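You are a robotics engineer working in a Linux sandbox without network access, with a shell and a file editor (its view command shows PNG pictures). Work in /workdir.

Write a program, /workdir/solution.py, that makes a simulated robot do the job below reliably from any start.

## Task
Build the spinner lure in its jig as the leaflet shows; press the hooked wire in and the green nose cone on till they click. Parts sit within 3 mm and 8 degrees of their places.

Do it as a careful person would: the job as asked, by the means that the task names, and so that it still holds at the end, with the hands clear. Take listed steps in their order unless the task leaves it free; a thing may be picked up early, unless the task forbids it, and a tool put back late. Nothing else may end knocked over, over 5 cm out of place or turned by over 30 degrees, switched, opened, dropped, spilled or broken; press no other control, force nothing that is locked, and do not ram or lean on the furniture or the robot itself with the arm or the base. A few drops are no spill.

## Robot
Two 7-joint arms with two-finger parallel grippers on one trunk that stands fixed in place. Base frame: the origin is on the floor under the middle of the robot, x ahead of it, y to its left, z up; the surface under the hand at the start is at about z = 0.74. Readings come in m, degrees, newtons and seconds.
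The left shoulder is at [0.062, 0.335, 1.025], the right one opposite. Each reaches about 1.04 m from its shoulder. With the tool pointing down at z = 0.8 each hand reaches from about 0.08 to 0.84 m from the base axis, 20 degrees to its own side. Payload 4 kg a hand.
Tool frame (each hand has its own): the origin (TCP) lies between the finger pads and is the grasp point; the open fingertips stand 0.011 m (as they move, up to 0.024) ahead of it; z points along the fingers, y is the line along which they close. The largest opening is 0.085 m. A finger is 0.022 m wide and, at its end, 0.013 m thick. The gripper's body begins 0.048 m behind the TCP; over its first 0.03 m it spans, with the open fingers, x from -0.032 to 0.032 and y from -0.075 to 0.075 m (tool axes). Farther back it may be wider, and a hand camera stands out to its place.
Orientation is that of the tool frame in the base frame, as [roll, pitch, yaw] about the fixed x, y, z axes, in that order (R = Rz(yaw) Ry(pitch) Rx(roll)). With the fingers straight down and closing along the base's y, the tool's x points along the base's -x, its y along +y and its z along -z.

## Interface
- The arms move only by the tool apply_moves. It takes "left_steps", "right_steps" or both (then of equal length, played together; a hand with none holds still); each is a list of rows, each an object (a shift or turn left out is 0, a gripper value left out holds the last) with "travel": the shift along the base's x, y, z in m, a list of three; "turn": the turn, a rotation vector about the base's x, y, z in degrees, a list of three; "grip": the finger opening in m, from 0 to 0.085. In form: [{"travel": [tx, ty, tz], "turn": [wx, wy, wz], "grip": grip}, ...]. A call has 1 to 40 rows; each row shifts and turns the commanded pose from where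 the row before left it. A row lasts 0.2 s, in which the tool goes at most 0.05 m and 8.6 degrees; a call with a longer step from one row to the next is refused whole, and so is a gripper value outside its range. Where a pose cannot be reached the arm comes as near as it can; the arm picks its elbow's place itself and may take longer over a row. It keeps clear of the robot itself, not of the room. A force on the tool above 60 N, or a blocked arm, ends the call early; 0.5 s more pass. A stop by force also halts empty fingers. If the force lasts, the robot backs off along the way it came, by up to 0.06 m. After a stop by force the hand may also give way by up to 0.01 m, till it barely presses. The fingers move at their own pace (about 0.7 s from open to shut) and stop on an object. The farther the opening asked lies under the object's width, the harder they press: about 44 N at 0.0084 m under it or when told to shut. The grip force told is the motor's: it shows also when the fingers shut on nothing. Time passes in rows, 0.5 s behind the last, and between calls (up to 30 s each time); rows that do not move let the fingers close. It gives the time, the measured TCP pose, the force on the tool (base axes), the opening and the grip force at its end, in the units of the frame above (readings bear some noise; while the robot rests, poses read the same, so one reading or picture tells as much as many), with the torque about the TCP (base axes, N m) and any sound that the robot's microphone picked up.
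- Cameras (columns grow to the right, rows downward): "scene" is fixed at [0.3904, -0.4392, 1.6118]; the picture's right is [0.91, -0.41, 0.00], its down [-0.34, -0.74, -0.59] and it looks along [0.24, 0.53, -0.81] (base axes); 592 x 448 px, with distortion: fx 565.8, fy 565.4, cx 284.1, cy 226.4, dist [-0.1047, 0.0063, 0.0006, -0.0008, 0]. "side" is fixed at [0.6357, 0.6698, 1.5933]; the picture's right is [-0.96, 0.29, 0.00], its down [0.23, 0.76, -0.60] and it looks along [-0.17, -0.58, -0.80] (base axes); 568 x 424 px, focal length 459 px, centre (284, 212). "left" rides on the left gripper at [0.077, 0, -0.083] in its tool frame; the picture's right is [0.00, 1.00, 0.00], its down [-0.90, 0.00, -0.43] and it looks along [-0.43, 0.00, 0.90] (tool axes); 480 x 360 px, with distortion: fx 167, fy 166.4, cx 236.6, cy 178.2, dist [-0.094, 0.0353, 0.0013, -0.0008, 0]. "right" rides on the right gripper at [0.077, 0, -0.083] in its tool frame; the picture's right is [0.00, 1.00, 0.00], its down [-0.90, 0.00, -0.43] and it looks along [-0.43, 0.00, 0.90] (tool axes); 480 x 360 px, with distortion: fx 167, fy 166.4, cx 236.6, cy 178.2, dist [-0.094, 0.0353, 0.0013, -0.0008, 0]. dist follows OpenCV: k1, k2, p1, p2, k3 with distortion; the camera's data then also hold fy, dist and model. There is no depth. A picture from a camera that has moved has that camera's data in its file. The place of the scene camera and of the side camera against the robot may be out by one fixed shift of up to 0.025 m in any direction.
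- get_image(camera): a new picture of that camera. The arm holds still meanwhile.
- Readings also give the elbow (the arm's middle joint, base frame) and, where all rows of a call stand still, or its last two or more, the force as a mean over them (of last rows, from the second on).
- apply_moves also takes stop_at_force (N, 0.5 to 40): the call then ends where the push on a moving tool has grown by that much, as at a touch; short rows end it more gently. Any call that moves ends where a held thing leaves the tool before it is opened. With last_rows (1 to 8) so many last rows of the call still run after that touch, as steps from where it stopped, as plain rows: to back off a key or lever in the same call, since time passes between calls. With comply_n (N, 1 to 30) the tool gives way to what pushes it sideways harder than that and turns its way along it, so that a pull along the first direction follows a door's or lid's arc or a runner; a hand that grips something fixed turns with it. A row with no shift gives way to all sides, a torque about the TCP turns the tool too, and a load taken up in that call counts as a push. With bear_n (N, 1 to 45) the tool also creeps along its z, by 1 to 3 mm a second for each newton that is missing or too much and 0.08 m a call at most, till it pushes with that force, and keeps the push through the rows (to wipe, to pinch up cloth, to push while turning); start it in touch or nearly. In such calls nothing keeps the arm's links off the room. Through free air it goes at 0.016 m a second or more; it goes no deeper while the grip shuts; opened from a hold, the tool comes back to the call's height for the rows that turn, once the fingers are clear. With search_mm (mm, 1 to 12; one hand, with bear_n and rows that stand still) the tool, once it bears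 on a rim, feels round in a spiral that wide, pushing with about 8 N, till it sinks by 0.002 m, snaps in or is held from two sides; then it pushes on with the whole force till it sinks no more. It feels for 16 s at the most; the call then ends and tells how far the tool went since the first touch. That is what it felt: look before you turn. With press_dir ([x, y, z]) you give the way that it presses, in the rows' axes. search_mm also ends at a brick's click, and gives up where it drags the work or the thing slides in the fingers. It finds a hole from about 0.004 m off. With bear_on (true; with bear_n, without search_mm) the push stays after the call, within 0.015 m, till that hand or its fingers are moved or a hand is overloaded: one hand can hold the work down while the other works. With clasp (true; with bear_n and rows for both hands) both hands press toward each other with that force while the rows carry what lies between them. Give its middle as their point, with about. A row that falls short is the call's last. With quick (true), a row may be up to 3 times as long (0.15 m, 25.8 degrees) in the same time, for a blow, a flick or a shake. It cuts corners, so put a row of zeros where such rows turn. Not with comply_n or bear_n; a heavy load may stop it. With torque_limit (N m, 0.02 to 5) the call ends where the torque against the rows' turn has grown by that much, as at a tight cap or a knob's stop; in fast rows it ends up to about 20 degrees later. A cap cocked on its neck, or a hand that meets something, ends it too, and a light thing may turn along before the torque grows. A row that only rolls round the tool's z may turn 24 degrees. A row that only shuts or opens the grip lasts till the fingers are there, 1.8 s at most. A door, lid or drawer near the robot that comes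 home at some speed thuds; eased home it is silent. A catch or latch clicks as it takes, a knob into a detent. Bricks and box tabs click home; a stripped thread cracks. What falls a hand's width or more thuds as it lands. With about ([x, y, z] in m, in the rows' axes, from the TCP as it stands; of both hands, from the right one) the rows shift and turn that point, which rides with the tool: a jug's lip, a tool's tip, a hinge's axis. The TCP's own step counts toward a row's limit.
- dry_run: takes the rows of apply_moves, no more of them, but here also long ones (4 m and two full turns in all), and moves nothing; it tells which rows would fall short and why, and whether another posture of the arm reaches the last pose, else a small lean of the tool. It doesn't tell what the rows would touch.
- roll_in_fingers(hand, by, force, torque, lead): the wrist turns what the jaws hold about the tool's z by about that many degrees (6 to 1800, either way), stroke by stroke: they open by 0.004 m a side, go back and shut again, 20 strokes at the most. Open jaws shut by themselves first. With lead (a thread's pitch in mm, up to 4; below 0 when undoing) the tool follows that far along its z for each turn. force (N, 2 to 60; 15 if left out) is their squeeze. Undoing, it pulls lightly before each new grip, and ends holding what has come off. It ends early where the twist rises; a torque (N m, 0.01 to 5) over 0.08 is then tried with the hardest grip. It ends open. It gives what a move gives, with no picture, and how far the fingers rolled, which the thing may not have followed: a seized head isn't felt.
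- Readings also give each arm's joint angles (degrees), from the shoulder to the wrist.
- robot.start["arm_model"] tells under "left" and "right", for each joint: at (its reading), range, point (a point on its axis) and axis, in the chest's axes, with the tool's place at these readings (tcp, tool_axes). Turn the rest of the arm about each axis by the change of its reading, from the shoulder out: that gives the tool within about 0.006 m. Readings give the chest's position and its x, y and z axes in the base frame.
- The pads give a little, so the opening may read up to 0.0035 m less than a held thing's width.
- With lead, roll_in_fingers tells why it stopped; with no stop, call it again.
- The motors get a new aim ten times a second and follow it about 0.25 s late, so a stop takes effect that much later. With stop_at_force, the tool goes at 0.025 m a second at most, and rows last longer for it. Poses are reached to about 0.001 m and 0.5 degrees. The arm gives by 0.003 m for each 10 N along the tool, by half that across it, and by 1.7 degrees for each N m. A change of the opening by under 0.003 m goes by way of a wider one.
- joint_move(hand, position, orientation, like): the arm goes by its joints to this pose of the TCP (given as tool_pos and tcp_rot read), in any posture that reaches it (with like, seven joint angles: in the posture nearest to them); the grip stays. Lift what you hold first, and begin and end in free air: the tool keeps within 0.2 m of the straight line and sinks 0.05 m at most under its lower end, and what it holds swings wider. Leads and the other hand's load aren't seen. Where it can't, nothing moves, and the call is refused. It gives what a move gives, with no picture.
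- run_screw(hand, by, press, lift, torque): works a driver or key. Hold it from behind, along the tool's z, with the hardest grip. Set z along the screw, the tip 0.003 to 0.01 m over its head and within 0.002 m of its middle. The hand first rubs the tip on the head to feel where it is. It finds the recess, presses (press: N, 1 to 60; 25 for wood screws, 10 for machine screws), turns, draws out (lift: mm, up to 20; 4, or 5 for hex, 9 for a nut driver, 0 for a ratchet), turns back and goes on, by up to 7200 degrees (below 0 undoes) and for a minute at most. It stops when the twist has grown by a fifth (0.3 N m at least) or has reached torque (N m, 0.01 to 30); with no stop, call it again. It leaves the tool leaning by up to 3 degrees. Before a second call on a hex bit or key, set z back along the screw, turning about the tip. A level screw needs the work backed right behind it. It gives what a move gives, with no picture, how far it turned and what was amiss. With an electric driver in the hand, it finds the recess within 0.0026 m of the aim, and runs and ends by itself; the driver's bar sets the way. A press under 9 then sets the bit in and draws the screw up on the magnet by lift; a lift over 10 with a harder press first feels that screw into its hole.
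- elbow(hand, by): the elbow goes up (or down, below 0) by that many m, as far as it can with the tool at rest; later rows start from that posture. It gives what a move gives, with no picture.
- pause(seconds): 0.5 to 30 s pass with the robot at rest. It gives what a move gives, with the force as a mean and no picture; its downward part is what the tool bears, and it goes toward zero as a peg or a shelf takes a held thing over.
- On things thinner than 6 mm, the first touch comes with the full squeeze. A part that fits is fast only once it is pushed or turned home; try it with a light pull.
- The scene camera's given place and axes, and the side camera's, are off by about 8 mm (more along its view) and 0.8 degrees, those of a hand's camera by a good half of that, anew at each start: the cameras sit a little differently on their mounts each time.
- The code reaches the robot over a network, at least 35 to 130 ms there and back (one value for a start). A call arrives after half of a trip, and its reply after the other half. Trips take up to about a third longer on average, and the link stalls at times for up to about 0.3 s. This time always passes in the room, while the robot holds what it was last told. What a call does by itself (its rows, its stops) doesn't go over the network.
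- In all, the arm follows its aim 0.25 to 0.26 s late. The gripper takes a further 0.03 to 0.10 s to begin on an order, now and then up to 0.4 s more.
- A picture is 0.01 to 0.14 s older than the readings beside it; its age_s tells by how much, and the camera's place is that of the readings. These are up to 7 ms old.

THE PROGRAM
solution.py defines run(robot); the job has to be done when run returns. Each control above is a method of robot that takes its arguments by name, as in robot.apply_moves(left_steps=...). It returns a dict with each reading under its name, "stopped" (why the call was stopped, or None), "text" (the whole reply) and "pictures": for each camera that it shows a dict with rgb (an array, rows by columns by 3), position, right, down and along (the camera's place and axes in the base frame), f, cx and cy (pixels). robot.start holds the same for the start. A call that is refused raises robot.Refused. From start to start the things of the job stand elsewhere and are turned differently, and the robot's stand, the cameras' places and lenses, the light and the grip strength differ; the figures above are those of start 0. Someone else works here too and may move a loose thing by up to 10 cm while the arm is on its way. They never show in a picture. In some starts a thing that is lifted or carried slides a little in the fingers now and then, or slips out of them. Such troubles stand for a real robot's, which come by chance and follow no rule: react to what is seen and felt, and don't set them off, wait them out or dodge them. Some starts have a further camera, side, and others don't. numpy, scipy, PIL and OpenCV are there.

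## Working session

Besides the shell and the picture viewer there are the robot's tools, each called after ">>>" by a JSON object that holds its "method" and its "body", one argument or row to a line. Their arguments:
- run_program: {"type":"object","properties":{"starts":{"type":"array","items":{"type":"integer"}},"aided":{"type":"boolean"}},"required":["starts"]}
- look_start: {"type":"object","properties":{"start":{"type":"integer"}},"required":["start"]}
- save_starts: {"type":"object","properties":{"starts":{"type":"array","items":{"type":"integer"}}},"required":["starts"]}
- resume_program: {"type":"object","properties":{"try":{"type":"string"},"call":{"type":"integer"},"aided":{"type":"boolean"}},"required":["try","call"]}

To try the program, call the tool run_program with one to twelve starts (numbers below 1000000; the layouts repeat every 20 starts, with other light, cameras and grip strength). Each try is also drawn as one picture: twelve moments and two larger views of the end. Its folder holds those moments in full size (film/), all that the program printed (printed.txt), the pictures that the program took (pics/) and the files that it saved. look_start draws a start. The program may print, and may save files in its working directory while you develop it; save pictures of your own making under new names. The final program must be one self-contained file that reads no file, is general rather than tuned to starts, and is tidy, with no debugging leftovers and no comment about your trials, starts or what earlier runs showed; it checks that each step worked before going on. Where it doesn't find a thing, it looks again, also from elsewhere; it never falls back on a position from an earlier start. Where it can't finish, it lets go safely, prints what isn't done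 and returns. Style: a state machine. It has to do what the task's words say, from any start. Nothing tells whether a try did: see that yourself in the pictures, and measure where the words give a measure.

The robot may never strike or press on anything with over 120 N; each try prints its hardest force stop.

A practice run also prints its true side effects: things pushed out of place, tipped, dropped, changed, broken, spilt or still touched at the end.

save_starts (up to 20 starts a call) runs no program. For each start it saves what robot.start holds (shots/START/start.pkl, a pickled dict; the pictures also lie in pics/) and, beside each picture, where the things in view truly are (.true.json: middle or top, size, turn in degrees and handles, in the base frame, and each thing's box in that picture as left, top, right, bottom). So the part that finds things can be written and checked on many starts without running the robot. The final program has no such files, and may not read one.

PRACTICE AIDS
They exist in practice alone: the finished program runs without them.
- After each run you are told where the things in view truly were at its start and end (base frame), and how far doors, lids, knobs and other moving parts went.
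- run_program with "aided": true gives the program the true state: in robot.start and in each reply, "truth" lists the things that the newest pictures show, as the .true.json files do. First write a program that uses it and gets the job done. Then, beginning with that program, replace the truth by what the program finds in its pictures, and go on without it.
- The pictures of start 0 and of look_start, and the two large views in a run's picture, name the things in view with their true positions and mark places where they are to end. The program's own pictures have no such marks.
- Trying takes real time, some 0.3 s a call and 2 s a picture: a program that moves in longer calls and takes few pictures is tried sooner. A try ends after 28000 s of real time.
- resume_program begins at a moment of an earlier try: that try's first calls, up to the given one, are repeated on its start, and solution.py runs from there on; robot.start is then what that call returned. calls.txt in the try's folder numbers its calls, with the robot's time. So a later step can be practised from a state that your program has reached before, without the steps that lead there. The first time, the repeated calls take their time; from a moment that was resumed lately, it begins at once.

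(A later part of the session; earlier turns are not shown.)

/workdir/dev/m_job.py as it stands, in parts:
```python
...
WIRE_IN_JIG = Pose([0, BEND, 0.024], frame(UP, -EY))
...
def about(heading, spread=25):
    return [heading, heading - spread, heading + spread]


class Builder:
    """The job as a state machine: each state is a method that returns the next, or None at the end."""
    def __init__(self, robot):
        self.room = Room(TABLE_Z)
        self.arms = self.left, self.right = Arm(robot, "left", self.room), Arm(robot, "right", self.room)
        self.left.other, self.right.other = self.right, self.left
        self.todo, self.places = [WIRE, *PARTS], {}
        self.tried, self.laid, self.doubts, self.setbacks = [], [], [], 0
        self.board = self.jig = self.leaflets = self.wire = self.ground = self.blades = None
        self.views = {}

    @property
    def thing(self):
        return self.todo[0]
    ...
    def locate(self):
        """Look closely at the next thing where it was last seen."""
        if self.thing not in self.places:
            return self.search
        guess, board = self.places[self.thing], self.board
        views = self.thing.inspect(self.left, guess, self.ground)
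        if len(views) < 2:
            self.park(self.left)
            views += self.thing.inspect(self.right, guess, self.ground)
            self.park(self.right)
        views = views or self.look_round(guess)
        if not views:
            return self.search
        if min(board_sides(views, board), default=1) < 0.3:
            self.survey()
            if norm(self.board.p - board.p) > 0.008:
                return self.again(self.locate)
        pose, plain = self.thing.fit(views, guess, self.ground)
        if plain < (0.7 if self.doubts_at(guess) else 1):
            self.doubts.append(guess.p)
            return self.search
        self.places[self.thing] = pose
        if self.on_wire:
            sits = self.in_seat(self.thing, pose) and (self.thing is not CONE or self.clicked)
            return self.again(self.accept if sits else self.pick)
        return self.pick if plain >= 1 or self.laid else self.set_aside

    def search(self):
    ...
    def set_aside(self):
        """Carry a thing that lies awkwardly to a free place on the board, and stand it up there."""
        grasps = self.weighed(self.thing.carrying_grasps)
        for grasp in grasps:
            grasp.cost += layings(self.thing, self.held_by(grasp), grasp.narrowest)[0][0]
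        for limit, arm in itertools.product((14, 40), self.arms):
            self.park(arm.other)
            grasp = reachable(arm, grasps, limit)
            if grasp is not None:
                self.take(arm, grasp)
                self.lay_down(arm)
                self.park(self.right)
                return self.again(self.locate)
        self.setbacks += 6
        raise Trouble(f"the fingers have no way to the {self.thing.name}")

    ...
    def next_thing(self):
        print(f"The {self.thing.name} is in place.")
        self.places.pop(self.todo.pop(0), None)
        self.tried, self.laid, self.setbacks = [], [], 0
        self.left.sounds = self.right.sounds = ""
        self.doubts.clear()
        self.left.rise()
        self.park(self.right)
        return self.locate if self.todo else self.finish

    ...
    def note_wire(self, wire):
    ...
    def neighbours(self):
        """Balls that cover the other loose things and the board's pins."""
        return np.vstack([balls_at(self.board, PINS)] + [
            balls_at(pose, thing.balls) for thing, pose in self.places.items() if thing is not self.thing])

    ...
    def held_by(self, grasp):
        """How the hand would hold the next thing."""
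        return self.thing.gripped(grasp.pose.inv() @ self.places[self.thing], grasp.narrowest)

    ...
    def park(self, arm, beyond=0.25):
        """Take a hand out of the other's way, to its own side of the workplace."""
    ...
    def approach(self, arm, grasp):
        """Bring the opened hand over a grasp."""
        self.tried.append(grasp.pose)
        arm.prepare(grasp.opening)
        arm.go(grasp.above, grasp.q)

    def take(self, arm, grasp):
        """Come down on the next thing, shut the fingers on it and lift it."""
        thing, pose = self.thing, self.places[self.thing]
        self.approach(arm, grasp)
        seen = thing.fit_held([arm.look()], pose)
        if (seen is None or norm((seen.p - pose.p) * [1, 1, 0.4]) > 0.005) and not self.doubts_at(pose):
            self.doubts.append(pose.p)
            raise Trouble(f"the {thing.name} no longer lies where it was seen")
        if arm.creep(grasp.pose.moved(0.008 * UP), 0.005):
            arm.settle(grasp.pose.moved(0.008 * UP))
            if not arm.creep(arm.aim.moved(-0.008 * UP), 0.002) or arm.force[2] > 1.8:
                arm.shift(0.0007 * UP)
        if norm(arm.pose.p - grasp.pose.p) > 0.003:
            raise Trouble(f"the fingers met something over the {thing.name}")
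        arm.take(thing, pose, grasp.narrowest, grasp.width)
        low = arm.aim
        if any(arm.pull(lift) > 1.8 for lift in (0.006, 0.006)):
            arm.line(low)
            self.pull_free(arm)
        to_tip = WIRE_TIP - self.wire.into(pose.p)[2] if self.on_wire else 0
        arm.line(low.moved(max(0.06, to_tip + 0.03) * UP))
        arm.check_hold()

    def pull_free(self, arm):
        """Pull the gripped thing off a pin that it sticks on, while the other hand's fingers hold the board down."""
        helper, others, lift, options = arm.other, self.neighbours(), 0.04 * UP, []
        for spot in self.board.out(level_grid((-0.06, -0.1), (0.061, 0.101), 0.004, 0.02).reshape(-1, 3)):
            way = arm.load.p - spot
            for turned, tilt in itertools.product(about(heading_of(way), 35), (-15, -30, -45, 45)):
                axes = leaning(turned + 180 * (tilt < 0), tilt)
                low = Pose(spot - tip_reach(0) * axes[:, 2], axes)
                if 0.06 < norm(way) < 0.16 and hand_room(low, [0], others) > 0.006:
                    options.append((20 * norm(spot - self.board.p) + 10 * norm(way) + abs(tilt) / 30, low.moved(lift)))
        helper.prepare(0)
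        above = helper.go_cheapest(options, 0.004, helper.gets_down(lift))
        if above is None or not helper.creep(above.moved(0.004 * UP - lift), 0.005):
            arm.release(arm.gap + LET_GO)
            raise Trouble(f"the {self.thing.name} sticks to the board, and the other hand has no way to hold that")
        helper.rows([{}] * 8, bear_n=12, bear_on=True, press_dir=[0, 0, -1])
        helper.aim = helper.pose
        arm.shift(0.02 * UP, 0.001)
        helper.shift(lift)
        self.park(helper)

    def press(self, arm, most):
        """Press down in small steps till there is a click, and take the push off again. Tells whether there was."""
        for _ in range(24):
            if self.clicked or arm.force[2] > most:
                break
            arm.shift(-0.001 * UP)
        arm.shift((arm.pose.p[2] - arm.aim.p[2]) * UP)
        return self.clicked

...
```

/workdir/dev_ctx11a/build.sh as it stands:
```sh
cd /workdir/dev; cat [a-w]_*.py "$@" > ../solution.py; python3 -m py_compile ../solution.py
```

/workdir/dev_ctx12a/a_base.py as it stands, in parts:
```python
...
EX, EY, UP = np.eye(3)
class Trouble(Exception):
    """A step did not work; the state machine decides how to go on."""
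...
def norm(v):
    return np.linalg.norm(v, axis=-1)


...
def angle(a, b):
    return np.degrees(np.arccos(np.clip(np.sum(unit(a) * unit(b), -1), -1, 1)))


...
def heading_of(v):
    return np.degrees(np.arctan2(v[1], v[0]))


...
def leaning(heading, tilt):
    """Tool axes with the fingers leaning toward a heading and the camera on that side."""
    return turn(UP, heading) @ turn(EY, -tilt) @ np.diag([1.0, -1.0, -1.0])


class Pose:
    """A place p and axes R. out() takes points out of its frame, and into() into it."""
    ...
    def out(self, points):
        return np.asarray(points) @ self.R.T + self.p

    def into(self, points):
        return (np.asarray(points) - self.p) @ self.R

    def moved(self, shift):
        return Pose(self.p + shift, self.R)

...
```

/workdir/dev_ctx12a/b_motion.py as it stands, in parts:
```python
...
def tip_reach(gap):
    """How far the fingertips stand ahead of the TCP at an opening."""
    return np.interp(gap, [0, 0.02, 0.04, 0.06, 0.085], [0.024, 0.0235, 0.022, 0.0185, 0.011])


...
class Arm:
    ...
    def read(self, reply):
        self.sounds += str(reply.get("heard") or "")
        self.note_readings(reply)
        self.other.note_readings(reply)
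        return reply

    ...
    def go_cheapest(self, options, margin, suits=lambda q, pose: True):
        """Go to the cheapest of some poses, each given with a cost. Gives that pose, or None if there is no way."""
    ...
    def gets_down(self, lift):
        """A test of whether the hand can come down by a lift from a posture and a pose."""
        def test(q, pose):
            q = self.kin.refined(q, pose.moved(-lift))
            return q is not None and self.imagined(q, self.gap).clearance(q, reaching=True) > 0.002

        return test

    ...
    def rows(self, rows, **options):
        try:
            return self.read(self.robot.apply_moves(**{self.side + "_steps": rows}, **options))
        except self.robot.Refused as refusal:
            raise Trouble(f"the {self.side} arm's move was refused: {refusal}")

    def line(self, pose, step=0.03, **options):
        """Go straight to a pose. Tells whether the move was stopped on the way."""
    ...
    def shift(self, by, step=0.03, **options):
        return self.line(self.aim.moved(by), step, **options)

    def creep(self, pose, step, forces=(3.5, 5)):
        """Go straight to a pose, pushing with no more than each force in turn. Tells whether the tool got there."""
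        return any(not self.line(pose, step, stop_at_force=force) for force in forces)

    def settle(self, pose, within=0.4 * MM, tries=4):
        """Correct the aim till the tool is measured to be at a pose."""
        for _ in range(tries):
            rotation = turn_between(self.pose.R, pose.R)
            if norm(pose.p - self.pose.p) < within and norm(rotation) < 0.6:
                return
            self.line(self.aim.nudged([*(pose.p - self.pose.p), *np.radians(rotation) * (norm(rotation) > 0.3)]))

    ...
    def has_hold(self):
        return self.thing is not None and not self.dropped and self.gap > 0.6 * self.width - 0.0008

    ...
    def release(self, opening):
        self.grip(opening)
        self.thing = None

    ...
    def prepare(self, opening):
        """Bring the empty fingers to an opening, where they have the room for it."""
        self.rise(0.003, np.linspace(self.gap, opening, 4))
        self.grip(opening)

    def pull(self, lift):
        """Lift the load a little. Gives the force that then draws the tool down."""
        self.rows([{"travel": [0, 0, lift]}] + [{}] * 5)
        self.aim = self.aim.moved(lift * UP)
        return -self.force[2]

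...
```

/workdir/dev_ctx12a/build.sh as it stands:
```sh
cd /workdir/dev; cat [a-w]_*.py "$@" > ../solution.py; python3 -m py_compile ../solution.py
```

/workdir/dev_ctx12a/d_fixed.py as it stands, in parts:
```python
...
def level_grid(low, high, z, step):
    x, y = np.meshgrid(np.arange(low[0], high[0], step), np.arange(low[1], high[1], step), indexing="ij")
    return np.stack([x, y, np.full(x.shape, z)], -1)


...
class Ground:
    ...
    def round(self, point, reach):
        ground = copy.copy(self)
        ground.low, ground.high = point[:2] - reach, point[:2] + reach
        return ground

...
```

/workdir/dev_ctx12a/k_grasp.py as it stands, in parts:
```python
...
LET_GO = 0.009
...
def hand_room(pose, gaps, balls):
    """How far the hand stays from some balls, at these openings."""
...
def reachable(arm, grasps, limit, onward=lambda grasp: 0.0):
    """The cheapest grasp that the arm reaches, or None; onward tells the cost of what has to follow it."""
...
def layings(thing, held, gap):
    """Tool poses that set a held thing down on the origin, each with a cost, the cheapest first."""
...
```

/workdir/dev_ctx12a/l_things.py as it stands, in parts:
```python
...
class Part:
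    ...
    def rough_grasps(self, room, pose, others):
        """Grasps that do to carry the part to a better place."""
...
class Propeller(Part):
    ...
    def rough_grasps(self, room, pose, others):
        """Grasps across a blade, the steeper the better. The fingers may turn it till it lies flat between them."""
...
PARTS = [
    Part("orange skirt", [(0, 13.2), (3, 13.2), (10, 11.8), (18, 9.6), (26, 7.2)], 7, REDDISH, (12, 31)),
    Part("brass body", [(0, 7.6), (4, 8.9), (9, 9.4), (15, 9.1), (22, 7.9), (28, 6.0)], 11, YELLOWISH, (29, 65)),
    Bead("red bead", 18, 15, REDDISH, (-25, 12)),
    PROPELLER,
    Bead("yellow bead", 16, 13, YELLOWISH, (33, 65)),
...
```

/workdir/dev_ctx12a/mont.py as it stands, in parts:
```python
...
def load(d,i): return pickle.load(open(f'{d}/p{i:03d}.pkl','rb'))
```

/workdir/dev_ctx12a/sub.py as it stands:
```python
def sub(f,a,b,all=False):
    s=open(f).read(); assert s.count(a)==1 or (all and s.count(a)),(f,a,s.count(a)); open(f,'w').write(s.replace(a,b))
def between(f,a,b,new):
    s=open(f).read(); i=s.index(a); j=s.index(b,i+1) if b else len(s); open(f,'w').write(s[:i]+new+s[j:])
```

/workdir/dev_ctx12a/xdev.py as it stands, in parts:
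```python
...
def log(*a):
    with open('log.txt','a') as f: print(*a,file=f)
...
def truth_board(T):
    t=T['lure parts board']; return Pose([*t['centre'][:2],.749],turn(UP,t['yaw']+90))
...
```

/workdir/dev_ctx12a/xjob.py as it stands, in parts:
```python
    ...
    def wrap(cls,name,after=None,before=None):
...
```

```bash
cd /workdir/dev; grep -n "PINS" *.py | cut -c1-200; cat xdev.py; awk 'NR>=195 && NR<=300' /workdir/runs/045_start211/calls.txt | tr '\n' ';'
```

```text
d_fixed.py:8:PINS = np.array([(x, y, 2.5, 2) for x, y in PIN_PLACES]) * MM
m_job.py:433:        return np.vstack([balls_at(self.board, PINS)] + [
import pickle, os, time as _time
np.set_printoptions(precision=4, suppress=True, linewidth=200)
class Spy:
    "records calls, pictures and truth"
    def __init__(s, robot, verbose=False):
        s._r = robot; s.start = robot.start; s.Refused = robot.Refused; s.truth = {}; s.n = 0; s.verbose = verbose; s.tag=''
        s._t(robot.start); s.last = robot.start; s.wall={}; s.calls=0
    def _t(s, o):
        for t in o.get('truth', []) or []: s.truth[t['name']] = t
    def __getattr__(s, name):
        f = getattr(s._r, name)
        def g(**k):
            t0=_time.time()
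            try: o = f(**k)
            except s.Refused as e: log('    REFUSED',name,k.get('hand'),str(e)[:100]); raise
            s.calls+=1; s._t(o); w=s.wall.setdefault(name,[0,0]); w[0]+=1; w[1]+=_time.time()-t0
            if 'left_tool_pos' in o: s.last = o
            if 'search_mm' in k: s.felt=(o['stopped'] or '')[:110],o.get('heard')
            if name == 'get_image':
                p = dict(o['pictures'][k['camera']]); p['cam'] = k['camera']; p['tag'] = s.tag
                p['read'] = {a: v for a, v in s.last.items() if a not in ('pictures', 'arm_model', 'text', 'truth')}
                p['truth'] = dict(s.truth)
                pickle.dump(p, open('p%03d.pkl' % s.n, 'wb')); s.n += 1
            return o
        return g
def setup(robot):
    spy = Spy(robot); room = Room(0.74)
    L, R = Arm(spy, 'left', room), Arm(spy, 'right', room); L.other, R.other = R, L
    return spy, room, L, R
def truth_room(spy, room):
    T = spy.truth
    if 'lure leaflet' in T:
        t = T['lure leaflet']; f = level(t['yaw'] + 90); b = np.array([*t['centre'][:2], 0.74]) - f * 0.0965
        Rl = turn(UP, t['yaw'] + 90) @ turn(EY, 28)
        room.put('leaflet', Pose(b + Rl @ [0.1, 0, 0.15], Rl), [0.2, 0.44, 0.32])
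    t = T['lure jig']; room.put('jig', Pose(t['centre'], turn(UP, t['yaw'])), t['size'])
    t = T['lure parts board']; b = Pose([*t['centre'][:2], 0.7445], turn(UP, t['yaw'])); room.put('board', b, [.32,.22,.009])
    room.put('holder', b @ Pose([-.105,.055,.02]), [.05,.025,.04])
def eye_pose(target, dist, heading, tilt, off=0):
    R = leaning(heading, tilt)
    d = R @ LENS.R @ np.array([0, -np.sin(np.radians(off)), np.cos(np.radians(off))])
    return Pose(np.array(target) - d * dist - R @ LENS.p, R)
def log(*a):
    with open('log.txt','a') as f: print(*a,file=f)
def best_view(a,target,dist,headings,tilts,off=5):
    C=[]
    for hd in headings:
        for t in tilts:
            P=eye_pose(target,dist,hd,t,off); q,c=a.posture(P,near=a.q,margin=0.012)
            if q is not None: C.append((c,hd,t,P,q))
    if not C: log('no view',target,headings,tilts); return None
    c,hd,t,P,q=min(C,key=lambda z:z[0]); a.go(P,q); log(a.side,a.robot.tag,hd,t,'%.1f'%c,np.round(q),a.reply['time']); return a.look()
def truth_wire(t):
    s=level(t['yaw']); d=level(t['yaw']-90)*np.sin(np.radians(t['tilt']))+UP*np.cos(np.radians(t['tilt']))
    R=frame(d,s); return Pose(np.array(t['centre'])-R@[.011,0,.027],R)
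def wire_error(W,t):
    return '%s dir %.1f tilt %.1f roll %.0f'%(np.round((W.out([.011,0,.027])-t['centre'])*1000,1),(heading_of(W.x)-t['yaw']+180)%360-180,angle(W.z,UP)-t['tilt'],np.degrees(np.arcsin(W.x[2])))
def truth_board(T):
    t=T['lure parts board']; return Pose([*t['centre'][:2],.749],turn(UP,t['yaw']+90))
NAMES=['lure skirt','brass lure body','red bead','lure propeller','yellow bead','nose cone']
def truth_balls(T,skip=()):
    B=[]
    for n in NAMES:
        if n in skip or n not in T: continue
        t=T[n]; c=np.array(t['centre'])
        if 'prop' in n: B+=[[*(c+level(t['yaw'])*u),.0075] for u in (-.021,-.01,0,.01,.021)]
        else: B+=[[*(c+UP*u),t['size'][0]/2] for u in np.array([-1,1])*max(0,t['size'][2]-t['size'][0])/2]
    return np.array(B)
def state(a,what):
    r=a.reply; log('%-14s t %.1f'%(what,r['time']),a.side[0],'p',np.round(a.pose.p*1000,1),'aim-p',np.round((a.aim.p-a.pose.p)*1000,1),'F',a.force,'T',r[a.side+'_wrist_torque'],'gap %.1f'%(a.gap*1000),r[a.side+'_grasp_force'],r['stopped'] or '',{k:v for k,v in r.items() if not k.startswith(('left','right','chest')) and k not in('text','time','stopped','truth','pictures')} or '')
def prelude(robot):
    spy, room, L, R = setup(robot)
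    spy.tag='start'; VL,VR=[L.look()],[R.look()]
    truth_room(spy, room); room.put('parts',Pose([.5,.1,.74]),[.7,.8,.07])
    B = np.array(spy.truth['lure parts board']['centre']); B[2]=0.745
    spy.tag='rcal'
    if L.pose.p[1]<B[1]+0.2: L.go(Pose([0.38,B[1]+0.25,1.08],L.pose.R))
    VR+=[best_view(R,B+[0,-.13,0],.24,[150,120],[15,5],10),best_view(R,B+[0,-.10,0],.22,[90,75],[50,45],10),best_view(R,B+[0,-.15,0],.22,[30,45,60],[25,15],10)]
    R.go(Pose([0.36,B[1]-0.62,0.98],leaning(70,20)))
    truth_room(spy, room)
    spy.tag='survey'
    for dy in (0.13,0.0,-0.15): VL.append(best_view(L,B+[0,dy,0],.26,[-90,-80,-100],[25,20],18))
    VL+=[best_view(L,B+[0,-.08,0],.26,[-20,-30],[45,35,25,15],10),best_view(L,B+[0,.08,0],.24,[30,10,-10],[10,0,20],15)]
    VL,VR=[v for v in VL if v],[v for v in VR if v]
    calibrate(R,VR,truth_board(spy.truth)); top,_=calibrate(L,VL,truth_board(spy.truth))
    return spy,room,L,R,VL,Ground(top,.74)
def resumed(robot,run):
    s=pickle.load(open('/workdir/runs/007_start22/start.pkl','rb')) if not os.path.exists('/workdir/runs/%s/start.pkl'%run) else pickle.load(open('/workdir/runs/%s/start.pkl'%run,'rb'))
    log([k for k in robot.start])
    r=robot.pause(seconds=.5); st=dict(s); st.update(r); st['truth']=s['truth']+list(r.get('truth') or []); robot.start=st
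    spy,room,L,R=setup(robot); C=pickle.load(open('/workdir/runs/%s/lens.pkl'%run,'rb')); pickle.dump(C,open('lens.pkl','wb'))
    L.lens,R.lens=Pose(*C['left']),Pose(*C['right']); L.look(); R.look()
    truth_room(spy, room); room.put('parts',Pose([.5,.1,.74]),[.7,.8,.07])
    return spy,room,L,R
BYNAME=dict(zip(NAMES,PARTS))
def truth_part(T,n):
    t=T[n]; c=np.array(t['centre'])
    if n=='nose cone' and t['tilt']<10: c=c-.003*UP
    return c
def part_error(P,T,n):
    return '%s tilt %.0f/%d'%(np.round((P.p-truth_part(T,n))*1000,1),angle(P.z,UP),T[n]['tilt'])
def truth_jig(T):
    t=T['lure jig']; return Pose([*t['centre'][:2],.792],turn(UP,t['yaw']+90))
def truth_leaflet(T):
    t=T['lure leaflet']; return Pose(np.array([*t['centre'][:2],.74])-level(t['yaw']+90)*.0965,turn(UP,t['yaw']+90))
def flat_error(P,Q):
    return 'None' if P is None else '%s %.1f'%(np.round(Q.into(P.p)*1000,1),(heading_of(P.x)-heading_of(Q.x)+90)%180-90)
def leaflet_box(room,name,P):
    room.put(name,P@Pose(LEAFLET_LEAN@(LEAFLET_SIZE*[.5,0,.5]),LEAFLET_LEAN),LEAFLET_SIZE+.012); room.screens[name]=room.boxes[name]
def prop_error(P,T):
    t=T['lure propeller']; return '%s yaw %.0f tilt %.0f/%d'%(np.round((P.p-t['centre'])*1000,1),(heading_of(P.x)-t['yaw']+90)%180-90,angle(P.z,UP),t['tilt'])
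195 390.1 s joint_move;196 395.1 s joint_move;197 397.2 s apply_moves;198 400.0 s apply_moves;199 401.0 s apply_moves;200 401.9 s apply_moves;201 403.1 s apply_moves;202 404.9 s apply_moves;203 406.6 s apply_moves;204 407.8 s apply_moves;205 411.4 s joint_move;206 414.9 s joint_move;207 414.9 s get_image;208 417.3 s joint_move;209 417.4 s get_image;210 419.0 s apply_moves;211 421.6 s joint_move;212 424.1 s joint_move;213 424.1 s get_image;214 426.6 s apply_moves;215 427.3 s apply_moves;216 428.1 s apply_moves;217 428.8 s apply_moves;218 429.6 s apply_moves;219 431.1 s apply_moves;220 432.1 s apply_moves;221 433.9 s apply_moves;222 435.6 s apply_moves;223 436.6 s apply_moves;224 439.4 s joint_move;225 440.6 s joint_move;226 442.7 s joint_move;227 443.7 s joint_move;228 444.5 s apply_moves;229 445.2 s apply_moves;230 446.0 s apply_moves;231 446.8 s apply_moves;232 447.9 s apply_moves;233 453.6 s joint_move;234 453.7 s get_image;235 453.7 s get_image;236 457.0 s joint_move;237 458.3 s apply_moves;238 461.3 s joint_move;239 461.4 s get_image;240 464.1 s joint_move;241 464.1 s get_image;242 464.1 s get_image;243 467.0 s joint_move;244 468.2 s apply_moves;245 473.3 s joint_move;246 473.3 s get_image;247 476.9 s joint_move;248 477.0 s get_image;249 480.8 s joint_move;250 480.9 s get_image;251 484.7 s joint_move;252 489.0 s joint_move;253 489.1 s get_image;254 491.9 s joint_move;255 492.0 s get_image;256 494.7 s joint_move;257 497.9 s joint_move;258 499.5 s joint_move;259 499.6 s get_image;260 501.1 s joint_move;261 502.4 s joint_move;262 502.4 s get_image;263 504.4 s joint_move;264 506.1 s joint_move;265 506.1 s get_image;266 511.8 s apply_moves;267 514.8 s joint_move;268 517.8 s joint_move;269 519.8 s joint_move;270 521.6 s joint_move;271 525.5 s joint_move;272 525.5 s get_image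;273 527.9 s apply_moves;274 528.7 s apply_moves;275 529.4 s apply_moves;276 530.2 s apply_moves;277 530.9 s apply_moves;278 532.5 s apply_moves;279 533.7 s apply_moves;280 535.4 s apply_moves;281 537.2 s apply_moves;282 538.2 s apply_moves;283 542.0 s joint_move;284 545.8 s joint_move;285 548.9 s joint_move;286 551.2 s joint_move;287 553.4 s apply_moves;288 555.7 s apply_moves;289 556.7 s apply_moves;290 557.9 s apply_moves;291 559.6 s apply_moves;292 561.4 s apply_moves;293 562.5 s apply_moves;294 564.5 s joint_move;295 564.5 s get_image;296 569.4 s joint_move;297 569.4 s get_image;298 571.3 s apply_moves;299 574.0 s joint_move;300 576.6 s joint_move;
```

```bash
cd /workdir/dev; sed -n 1,30p d_fixed.py; ls /workdir/runs/037_start171/s02*.pkl /workdir/runs/044_start191/s02*.pkl; grep -n "RESUME" /workdir/runs/043_start171/solution.py | head -3; head -3 /workdir/runs/043_start171/calls.txt; grep "pressed" /workdir/runs/037_start171/log.txt /workdir/runs/044_start191/log.txt; cat /workdir/runs/043_start171/printed.txt
```

```text
# ------------------------------------- the board, the jig and the leaflets
# The board's and the jig's frames lie in their tops, with y along their length.
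# A leaflet's frame lies in the middle of its foot, with x pointing to its back.

BOARD_SIZE = np.array([0.22, 0.32, 0.009])
HOLDER_SIZE, HOLDER_PLACE = np.array([0.02, 0.046, 0.034]), np.array([0.06, 0.101, 0.017])
PIN_PLACES = (-65, -115), (-60, -40), (-70, 40), (-60, 115), (60, -110), (60, -20)
PINS = np.array([(x, y, 2.5, 2) for x, y in PIN_PLACES]) * MM
PLATE_SIZE, JIG_HEIGHT = np.array([0.09, 0.12, 0.0144]), 0.052
LEAFLET_SIZE, LEAFLET_LEAN = np.array([0.17, 0.42, 0.30]), turn(EY, 28)


def brightness(rgb):
    return rgb.max(-1)


def warmth(rgb):
    return (rgb[..., 0] - rgb[..., 2]) / (rgb.sum(-1) + 20)


def lightness(rgb):
    return np.log((blur(rgb.min(-1), 0.7) + 5) / (np.median(rgb.min(-1)) + 5))


def level_grid(low, high, z, step):
    x, y = np.meshgrid(np.arange(low[0], high[0], step), np.arange(low[1], high[1], step), indexing="ij")
    return np.stack([x, y, np.full(x.shape, z)], -1)


def mosaic(views, maker, grid, least=0.3):
/workdir/runs/037_start171/s0211.pkl
/workdir/runs/037_start171/s0215.pkl
/workdir/runs/037_start171/s0223.pkl
/workdir/runs/037_start171/s0224.pkl
/workdir/runs/037_start171/s0230.pkl
/workdir/runs/037_start171/s0242.pkl
/workdir/runs/037_start171/s0244.pkl
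/workdir/runs/037_start171/s0246.pkl
/workdir/runs/037_start171/s0261.pkl
/workdir/runs/037_start171/s0279.pkl
/workdir/runs/037_start171/s0297.pkl
/workdir/runs/044_start191/s0203.pkl
/workdir/runs/044_start191/s0218.pkl
/workdir/runs/044_start191/s0240.pkl
/workdir/runs/044_start191/s0243.pkl
/workdir/runs/044_start191/s0255.pkl
/workdir/runs/044_start191/s0256.pkl
/workdir/runs/044_start191/s0261.pkl
/workdir/runs/044_start191/s0280.pkl
/workdir/runs/044_start191/s0282.pkl
/workdir/runs/044_start191/s0297.pkl
2859:RESUME=('037_start171',230)
2862:    if RESUME:
2863:        d='/workdir/runs/%s/'%RESUME[0]; S=pickle.load(open(d+'s%04d.pkl'%RESUME[1],'rb')); s=pickle.load(open(d+'start.pkl','rb'))
1 0.1 s get_image
2 0.1 s get_image
3 4.3 s joint_move
/workdir/runs/037_start171/log.txt:  pressed True [ 410.7 -202.1  814.8] 35.1
/workdir/runs/044_start191/log.txt:  pressed True [ 410.1 -201.3  814.6] 23.7
/workdir/runs/044_start191/log.txt:  pressed True [ 411.  -201.3  931.9] 28.9
Setback: the red bead has left the left hand.
```

```bash
cd /workdir/dev; cat > xpull2.py <<'EOF'
RESUME=('037_start171',230)
MODE='up'
def INJECT(spy,wrap):
    def st(a,r,*x,**k):
        if spy.on:
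            t=spy.truth['lure parts board']; L,R=(a,a.other) if a.side=='left' else (a.other,a); c=spy.truth['red bead']
            log('  t%.0f'%spy.last['time'],a.side[0],'L',np.round(L.pose.p*1000,1),L.force,spy.last['left_wrist_torque'],'%.1f'%(L.gap*1000),'R',np.round(R.pose.out([0,0,.024])*1000,1),R.force[2],t['centre'],t['yaw'],t['tilt'],c['centre'],c['tilt'],c['yaw'],np.round(truth_board(spy.truth).into(c['centre'])*1000))
    spy.on=False
    wrap(Arm,'rows',st)
    def pick(b):
        thing,pose,arm=b.thing,b.places[b.thing],b.left
        G=[g for g in thing.rough_grasps(b.room,pose,b.neighbours()) if angle(g.pose.z,-UP)<18]
        for g in G: g.cost+=angle(g.pose.z,-UP)/10
        grasp=reachable(arm,G,40); log('grasp',grasp.cost,np.round(grasp.pose.into(pose.p)*1000,1),heading_of(grasp.pose.y),angle(grasp.pose.z,-UP),'bead in board',np.round(b.board.into(pose.p)*1000,1))
        b.approach(arm,grasp); spy.on=True
        arm.creep(grasp.pose.moved(0.008*UP),0.005); arm.settle(grasp.pose.moved(0.008*UP)); arm.creep(arm.aim.moved(-0.008*UP),0.002)
        arm.take(thing,pose,grasp.narrowest,grasp.width); log('grip force',spy.last['left_grasp_force'])
        helper, others, lift, options = arm.other, b.neighbours(), 0.04 * UP, []
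        for spot in b.board.out(level_grid((-0.1, -0.1), (0.061, 0.101), 0.004, 0.02).reshape(-1, 3)):
            way = arm.load.p - spot
            for turned, tilt in itertools.product(about(heading_of(way), 35), (-15, -30, -45, 45)):
                axes = leaning(turned + 180 * (tilt < 0), tilt)
                low = Pose(spot - tip_reach(0) * axes[:, 2], axes)
                if 0.06 < norm(way) < 0.16 and hand_room(low, [0], others) > 0.006:
                    options.append((20 * norm(spot - b.board.p) + 10 * norm(way) + abs(tilt) / 30, low.moved(lift)))
        helper.prepare(0)
        above = helper.go_cheapest(options, 0.004, helper.gets_down(lift))
        helper.creep(above.moved(0.004 * UP - lift), 0.005)
        helper.rows([{}] * 8, bear_n=25, bear_on=True, press_dir=[0, 0, -1]); helper.aim=helper.pose
        def tug(n,times):
            for _ in range(times):
                arm.pull(np.clip((n+arm.force[2])/3300,-.002,.0015))
                if not arm.has_hold() or arm.load.p[2]>pose.p[2]+.008: return True
        if MODE=='up':
            for n in (4,7,10,13,16,19):
                log('tug',n)
                if tug(n,4): break
        arm.shift(.02*UP); arm.rows([{}]*3)
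    Builder.pick=pick
    Builder.recover=lambda b:None
EOF
sh build.sh xdev.py xjob.py xpull2.py
```

```text
(no output)
```

>>> {"method": "resume_program", "body": {
  "try": "037_start171",
  "call": 230,
  "aided": true
}}

```text
start 171: the program ran to its end; ended at 458 s after 29 calls; force stops 0; side effects: lure board is still touched; lure red is still touched; picture: runs/051_start171/film.png
truly, at the start (base frame, m): lure skirt middle [0.593, 0.201, 0.753], turned -179.0 degrees; brass lure body middle [0.28, 0.266, 0.754], turned 154.0 degrees; red bead middle [0.351, 0.178, 0.757], turned 11.0 degrees; lure propeller middle [0.52, 0.124, 0.756], turned 168.0 degrees; yellow bead middle [0.522, -0.028, 0.748], turned 69.0 degrees; hooked wire middle [0.408, -0.016, 0.748], turned 111.0 degrees; nose cone middle [0.391, 0.055, 0.763], turned 36.0 degrees; lure parts board middle [0.42, 0.145, 0.761], turned -90.0 degrees; lure jig middle [0.41, -0.215, 0.766], turned -90.0 degrees; lure leaflet middle [0.758, 0.029, 0.873], turned -79.0 degrees; red beaded hook middle [0.509, -0.512, 0.756], turned -76.0 degrees
truly, at the end (base frame, m): lure skirt middle [0.41, -0.202, 0.837], turned 68.0 degrees; brass lure body middle [0.411, -0.202, 0.864], turned -134.0 degrees; red bead middle [0.351, 0.178, 0.786], turned 10.0 degrees; lure propeller middle [0.522, 0.124, 0.756], turned 166.0 degrees; yellow bead middle [0.522, -0.028, 0.748], turned 69.0 degrees; hooked wire middle [0.41, -0.213, 0.843], turned -90.0 degrees; nose cone middle [0.392, 0.058, 0.763], turned 34.0 degrees; lure parts board middle [0.423, 0.148, 0.761], turned -92.0 degrees; lure leaflet middle [0.758, 0.029, 0.873], turned -79.0 degrees; lure jig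 middle [0.41, -0.215, 0.766], turned -90.0 degrees
```

```bash
cd /workdir/runs; cat $(ls -d 05*_start171 | tail -1)/log.txt | cut -c1-220
```

```text
grasp 1.0 [ 0.   0.  18.6] -159.99999999999997 0.0 bead in board [-69.1  33.    7.5]
  t414 l L [350.2 178.5 782.5] [0.4 0.7 0.4] [-0.01, 0.03, 0.01] 33.6 R [ 383.  -457.6  977.4] 0.1 [0.42, 0.145, 0.761] -90.0 0 [0.351, 0.178, 0.757] 4 11.0 [-69.  33.   8.]
  t415 l L [351.  178.7 782.7] [-0.5 -1.2  0.4] [-0.03, 0.02, -0.01] 33.6 R [ 383.  -457.6  977.4] -0.6 [0.42, 0.145, 0.761] -90.0 0 [0.351, 0.178, 0.757] 4 11.0 [-69.  33.   8.]
  t416 l L [351.6 177.3 784.1] [ 0.4  0.  -0.2] [-0.01, -0.01, 0.01] 33.6 R [ 383.  -457.6  977.4] -0.9 [0.42, 0.145, 0.761] -90.0 0 [0.351, 0.178, 0.757] 4 11.0 [-69.  33.   8.]
  t416 l L [350.1 179.4 782.2] [-0.6  0.5  0.5] [0.03, -0.03, -0.01] 33.6 R [ 383.  -457.6  977.4] 0.2 [0.42, 0.145, 0.761] -90.0 0 [0.351, 0.178, 0.757] 4 11.0 [-69.  33.   8.]
  t417 l L [351.2 178.1 783.6] [ 0.6  0.1 -0.1] [0.02, 0.01, -0.02] 33.6 R [ 383.  -457.6  977.4] 0.4 [0.42, 0.145, 0.761] -90.0 0 [0.351, 0.178, 0.757] 4 11.0 [-69.  33.   8.]
  t419 l L [351.  178.8 776.4] [-0.3 -0.1  0.3] [-0.01, -0.03, -0.01] 33.6 R [ 383.  -457.6  977.4] 0.5 [0.42, 0.145, 0.761] -90.0 0 [0.351, 0.178, 0.757] 4 11.0 [-69.  33.   8.]
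  t420 l L [350.8 178.9 776.6] [-0.1 -0.1  0.9] [0.05, -0.14, 0.19] 17.7 R [ 382.9 -457.6  977.4] -0.2 [0.42, 0.145, 0.761] -90.0 0 [0.351, 0.178, 0.757] 5 10.0 [-69.  33.   8.]
  gap 17.7 [-0.1 -0.1  0.9]
grip force 40.6
  t421 r L [351.  178.9 776.6] [-0.8  0.8  0.3] [0.05, -0.15, 0.24] 17.7 R [ 382.9 -457.5  977.4] 0.5 [0.42, 0.145, 0.761] -90.0 0 [0.351, 0.179, 0.757] 5 10.0 [-69.  34.   8.]
  gap 0.0 [-0.1 -0.1  0.5]
  t434 r L [351.1 178.9 776.6] [-0.8  1.   0.4] [0.01, -0.12, 0.21] 17.7 R [420.1 145.7 756.9] 0.1 [0.42, 0.145, 0.761] -90.0 0 [0.351, 0.179, 0.757] 5 10.0 [-69.  34.   8.]
  t436 r L [351.  178.9 776.5] [1.2 1.8 0.3] [0.04, -0.13, 0.19] 17.7 R [420.2 145.5 756.8] 24.4 [0.42, 0.145, 0.761] -90.0 0 [0.351, 0.179, 0.757] 5 10.0 [-69.  34.   8.]
tug 4
  t438 l L [351.1 179.  776.7] [ 0.7  0.8 -3.4] [0.02, -0.12, 0.21] 17.7 R [420.2 145.6 756.8] 24.7 [0.42, 0.145, 0.761] -90.0 0 [0.351, 0.179, 0.757] 5 10.0 [-69.  34.   8.]
  pull 3.4
  t440 l L [351.1 178.9 776.8] [ 0.4  1.9 -3.1] [0.01, -0.17, 0.23] 17.7 R [420.2 145.6 756.8] 24.1 [0.42, 0.145, 0.761] -90.0 0 [0.351, 0.179, 0.757] 5 10.0 [-69.  34.   8.]
  pull 3.1
  t442 l L [351.1 178.9 776.9] [ 1.2  0.9 -2.7] [0.02, -0.15, 0.27] 17.7 R [420.2 145.6 756.8] 25.2 [0.42, 0.145, 0.761] -90.0 0 [0.351, 0.179, 0.757] 5 10.0 [-69.  34.   8.]
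  pull 2.7
  t443 l L [351.1 178.5 777.2] [ 0.1  0.7 -1.9] [0.01, -0.15, 0.22] 17.7 R [420.2 145.6 756.8] 24.0 [0.42, 0.145, 0.761] -90.0 0 [0.351, 0.179, 0.757] 5 10.0 [-69.  34.   8.]
  pull 1.9
tug 7
  t445 l L [351.1 178.4 777.4] [ 2.7  1.8 -5.2] [0.03, -0.16, 0.19] 17.7 R [420.2 145.6 756.8] 24.2 [0.42, 0.145, 0.761] -90.0 0 [0.351, 0.179, 0.758] 5 10.0 [-69.  34.   9.]
  pull 5.2
  t447 l L [351.1 178.4 777.6] [-0.3  2.4 -5. ] [0.03, -0.19, 0.2] 17.7 R [420.2 145.6 756.8] 23.9 [0.42, 0.145, 0.761] -90.0 0 [0.351, 0.178, 0.758] 5 10.0 [-69.  33.   9.]
  pull 5.0
  t449 l L [351.8 178.8 777.9] [ 1.7  2.6 -6.2] [-0.01, -0.02, 0.12] 17.7 R [420.3 145.9 756.8] 25.2 [0.42, 0.145, 0.761] -90.0 0 [0.351, 0.179, 0.758] 8 10.0 [-69.  34.   9.]
  pull 6.2
  t450 l L [351.8 178.7 778.2] [ 2.2  3.  -6.2] [-0.01, 0.05, 0.02] 17.7 R [420.3 145.9 756.8] 23.5 [0.42, 0.145, 0.761] -90.0 0 [0.351, 0.179, 0.758] 8 10.0 [-69.  34.   9.]
  pull 6.2
tug 10
  t452 l L [351.4 177.5 781.5] [1.2 0.2 0.3] [-0.02, 0.01, -0.02] 17.7 R [423.4 148.  756.6] 23.5 [0.423, 0.148, 0.761] -92.0 0 [0.352, 0.177, 0.762] 8 10.0 [-72.  27.  13.]
  pull -0.3
  t454 l L [350.9 177.9 783.3] [-0.1  0.1 -0.5] [0.02, -0.02, -0.02] 17.7 R [423.4 148.  756.6] 24.0 [0.423, 0.148, 0.761] -92.0 0 [0.351, 0.178, 0.763] 7 10.0 [-73.  27.  14.]
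  pull 0.5
  t456 l L [351.6 178.7 784.6] [1.1 0.2 0.3] [0.02, 0.0, 0.0] 17.7 R [423.3 148.  756.6] 23.4 [0.423, 0.148, 0.761] -92.0 0 [0.352, 0.179, 0.765] 7 10.0 [-72.  29.  16.]
  pull -0.3
  t457 l L [351.  178.3 806. ] [-0.1  0.3  0.2] [0.02, -0.02, -0.01] 17.7 R [423.3 148.  756.6] 24.5 [0.423, 0.148, 0.761] -92.0 0 [0.351, 0.178, 0.786] 8 10.0 [-73.  27.  37.]
  t458 l L [350.9 178.1 805.7] [-0.3 -0.1 -0.4] [0.02, 0.03, 0.01] 17.7 R [423.3 148.  756.6] 23.4 [0.423, 0.148, 0.761] -92.0 0 [0.351, 0.178, 0.786] 7 10.0 [-73.  27.  37.]
END t458 calls 259 pics 0 {'apply_moves': (24, 105), 'joint_move': (4, 33)}
```

```bash
cd /workdir/dev; python3 - <<'EOF'
exec(open('/workdir/dev/sub.py').read())
f='m_job.py'
sub(f,"""        self.views = {}

    @property
    def thing""","""        self.views, self.stuck = {}, False

    @property
    def thing""")
sub(f,"""        return self.pick if plain >= 1 or self.laid else self.set_aside
""","""        return self.pick if (plain >= 1 or self.laid) and not self.stuck else self.set_aside
""")
sub(f,"""            grasp.cost += layings(self.thing, self.held_by(grasp), grasp.narrowest)[0][0]
""","""            grasp.cost += layings(self.thing, self.held_by(grasp), grasp.narrowest)[0][0]
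            grasp.cost += self.stuck * angle(grasp.pose.z, -UP) / 8
""")
sub(f,'''"""Carry a thing that lies awkwardly to a free place on the board, and stand it up there."""''',
      '''"""Carry a thing that lies awkwardly, or sticks, to a free place on the board, and stand it up there."""''')
sub(f,"""        if any(arm.pull(lift) > 1.8 for lift in (0.006, 0.006)):
            arm.line(low)
            self.pull_free(arm)
""","""        if self.stuck:
            self.pull_free(arm)
        elif any(arm.pull(lift) > 1.8 for lift in (0.006, 0.006)):
            self.leave_stuck(arm, low)
""")
between(f,"    def pull_free(self, arm):","    def press(self, arm, most):",'''    def leave_stuck(self, arm, low):
        """Go back down with a thing that does not come up, and let go of it."""
        arm.line(low)
        arm.release(arm.gap + LET_GO)
        self.stuck = True
        raise Trouble(f"the {self.thing.name} sticks where it lies")

    def hold_board(self, arm, beside):
        """Keep the board pressed down with a hand's shut fingers, near a point. Tells whether that could be done."""
        others, lift, options = self.neighbours(), 0.04 * UP, []
        for spot in self.board.out(level_grid((-0.06, -0.1), (0.061, 0.101), 0.004, 0.02).reshape(-1, 3)):
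            way = beside - spot
            for turned, tilt in itertools.product(about(heading_of(way), 35), (-15, -30, -45, 45)):
                axes = leaning(turned + 180 * (tilt < 0), tilt)
                low = Pose(spot - tip_reach(0) * axes[:, 2], axes)
                if 0.06 < norm(way) < 0.16 and hand_room(low, [0], others) > 0.006:
                    options.append((20 * norm(spot - self.board.p) + 10 * norm(way) + abs(tilt) / 30, low.moved(lift)))
        arm.prepare(0)
        above = arm.go_cheapest(options, 0.004, arm.gets_down(lift))
        if above is None or not arm.creep(above.moved(0.007 * UP - lift), 0.005):
            return False
        arm.rows([{}] * 8, bear_n=22, bear_on=True, press_dir=[0, 0, -1])
        arm.aim = arm.pose
        return True

    def pull_free(self, arm):
        """Pull the gripped thing off a pin while the other hand holds the board, but not so far that it slips out."""
        low, self.stuck = arm.aim, False
        if not self.hold_board(arm.other, arm.load.p):
            arm.release(arm.gap + LET_GO)
            raise Trouble(f"the {arm.other.side} hand has no way to hold the board")
        for _ in range(12):
            pull = arm.pull(0.001)
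            if pull > 20 or arm.pose.p[2] > low.p[2] + 0.005:
                break
        if pull > 3:
            self.leave_stuck(arm, low)
        arm.shift(0.012 * UP)
        arm.other.shift(0.04 * UP)
        self.park(arm.other)

''')
sub(f,"self.tried, self.laid, self.setbacks = [], [], 0\n        self.left.sounds","self.tried, self.laid, self.setbacks, self.stuck = [], [], 0, False\n        self.left.sounds")
EOF
cat sub.py; sed -n '/def take(self, arm/,/def press(/p' m_job.py
cat > xpull3.py <<'EOF'
def INJECT(spy,wrap):
    red=PARTS[2]
    def fw(b,r): b.todo=[red]+[t for t in b.todo if t is not red]
    wrap(Builder,'find_workplace',fw)
    def ch(b,r): b.note_wire(b.jig@WIRE_IN_JIG)
    wrap(Builder,'calibrate_hands',ch)
    def st(a,r,*x,**k):
        t=spy.truth['lure parts board']; c=spy.truth['red bead']
        log('     ',np.round(a.pose.p*1000,1),a.force,'%.1f'%(a.gap*1000),spy.last[a.side+'_grasp_force'],'other',a.other.force[2],t['centre'],t['yaw'],t['tilt'],c['centre'],c['tilt'])
    wrap(Arm,'pull',st)
    Builder.thread=lambda b:None
EOF
sh build.sh xdev.py xjob.py xpull3.py; awk 'length>120' [a-w]_*.py
```

```text
def sub(f,a,b,all=False):
    s=open(f).read(); assert s.count(a)==1 or (all and s.count(a)),(f,a,s.count(a)); open(f,'w').write(s.replace(a,b))
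def between(f,a,b,new):
    s=open(f).read(); i=s.index(a); j=s.index(b,i+1) if b else len(s); open(f,'w').write(s[:i]+new+s[j:])
    def take(self, arm, grasp):
        """Come down on the next thing, shut the fingers on it and lift it."""
        thing, pose = self.thing, self.places[self.thing]
        self.approach(arm, grasp)
        seen = thing.fit_held([arm.look()], pose)
        if (seen is None or norm((seen.p - pose.p) * [1, 1, 0.4]) > 0.005) and not self.doubts_at(pose):
            self.doubts.append(pose.p)
            raise Trouble(f"the {thing.name} no longer lies where it was seen")
        if arm.creep(grasp.pose.moved(0.008 * UP), 0.005):
            arm.settle(grasp.pose.moved(0.008 * UP))
            if not arm.creep(arm.aim.moved(-0.008 * UP), 0.002) or arm.force[2] > 1.8:
                arm.shift(0.0007 * UP)
        if norm(arm.pose.p - grasp.pose.p) > 0.003:
            raise Trouble(f"the fingers met something over the {thing.name}")
        arm.take(thing, pose, grasp.narrowest, grasp.width)
        low = arm.aim
        if self.stuck:
            self.pull_free(arm)
        elif any(arm.pull(lift) > 1.8 for lift in (0.006, 0.006)):
            self.leave_stuck(arm, low)
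        to_tip = WIRE_TIP - self.wire.into(pose.p)[2] if self.on_wire else 0
        arm.line(low.moved(max(0.06, to_tip + 0.03) * UP))
        arm.check_hold()

    def leave_stuck(self, arm, low):
        """Go back down with a thing that does not come up, and let go of it."""
        arm.line(low)
        arm.release(arm.gap + LET_GO)
        self.stuck = True
        raise Trouble(f"the {self.thing.name} sticks where it lies")

    def hold_board(self, arm, beside):
        """Keep the board pressed down with a hand's shut fingers, near a point. Tells whether that could be done."""
        others, lift, options = self.neighbours(), 0.04 * UP, []
        for spot in self.board.out(level_grid((-0.06, -0.1), (0.061, 0.101), 0.004, 0.02).reshape(-1, 3)):
            way = beside - spot
            for turned, tilt in itertools.product(about(heading_of(way), 35), (-15, -30, -45, 45)):
                axes = leaning(turned + 180 * (tilt < 0), tilt)
                low = Pose(spot - tip_reach(0) * axes[:, 2], axes)
                if 0.06 < norm(way) < 0.16 and hand_room(low, [0], others) > 0.006:
                    options.append((20 * norm(spot - self.board.p) + 10 * norm(way) + abs(tilt) / 30, low.moved(lift)))
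        arm.prepare(0)
        above = arm.go_cheapest(options, 0.004, arm.gets_down(lift))
        if above is None or not arm.creep(above.moved(0.007 * UP - lift), 0.005):
            return False
        arm.rows([{}] * 8, bear_n=22, bear_on=True, press_dir=[0, 0, -1])
        arm.aim = arm.pose
        return True

    def pull_free(self, arm):
        """Pull the gripped thing off a pin while the other hand holds the board, but not so far that it slips out."""
        low, self.stuck = arm.aim, False
        if not self.hold_board(arm.other, arm.load.p):
            arm.release(arm.gap + LET_GO)
            raise Trouble(f"the {arm.other.side} hand has no way to hold the board")
        for _ in range(12):
            pull = arm.pull(0.001)
            if pull > 20 or arm.pose.p[2] > low.p[2] + 0.005:
                break
        if pull > 3:
            self.leave_stuck(arm, low)
        arm.shift(0.012 * UP)
        arm.other.shift(0.04 * UP)
        self.park(arm.other)

    def press(self, arm, most):
```

```bash
cd /workdir/dev; python3 - <<'EOF'
exec(open('/workdir/dev/sub.py').read())
f='m_job.py'
sub(f,"        low, self.stuck = arm.aim, False\n","        low, height, self.stuck = arm.aim, arm.pose.p[2], False\n")
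sub(f,"arm.pose.p[2] > low.p[2] + 0.005:","arm.pose.p[2] > height + 0.005:")
EOF
sh build.sh xdev.py xjob.py xpull3.py
```

```text
(no output)
```

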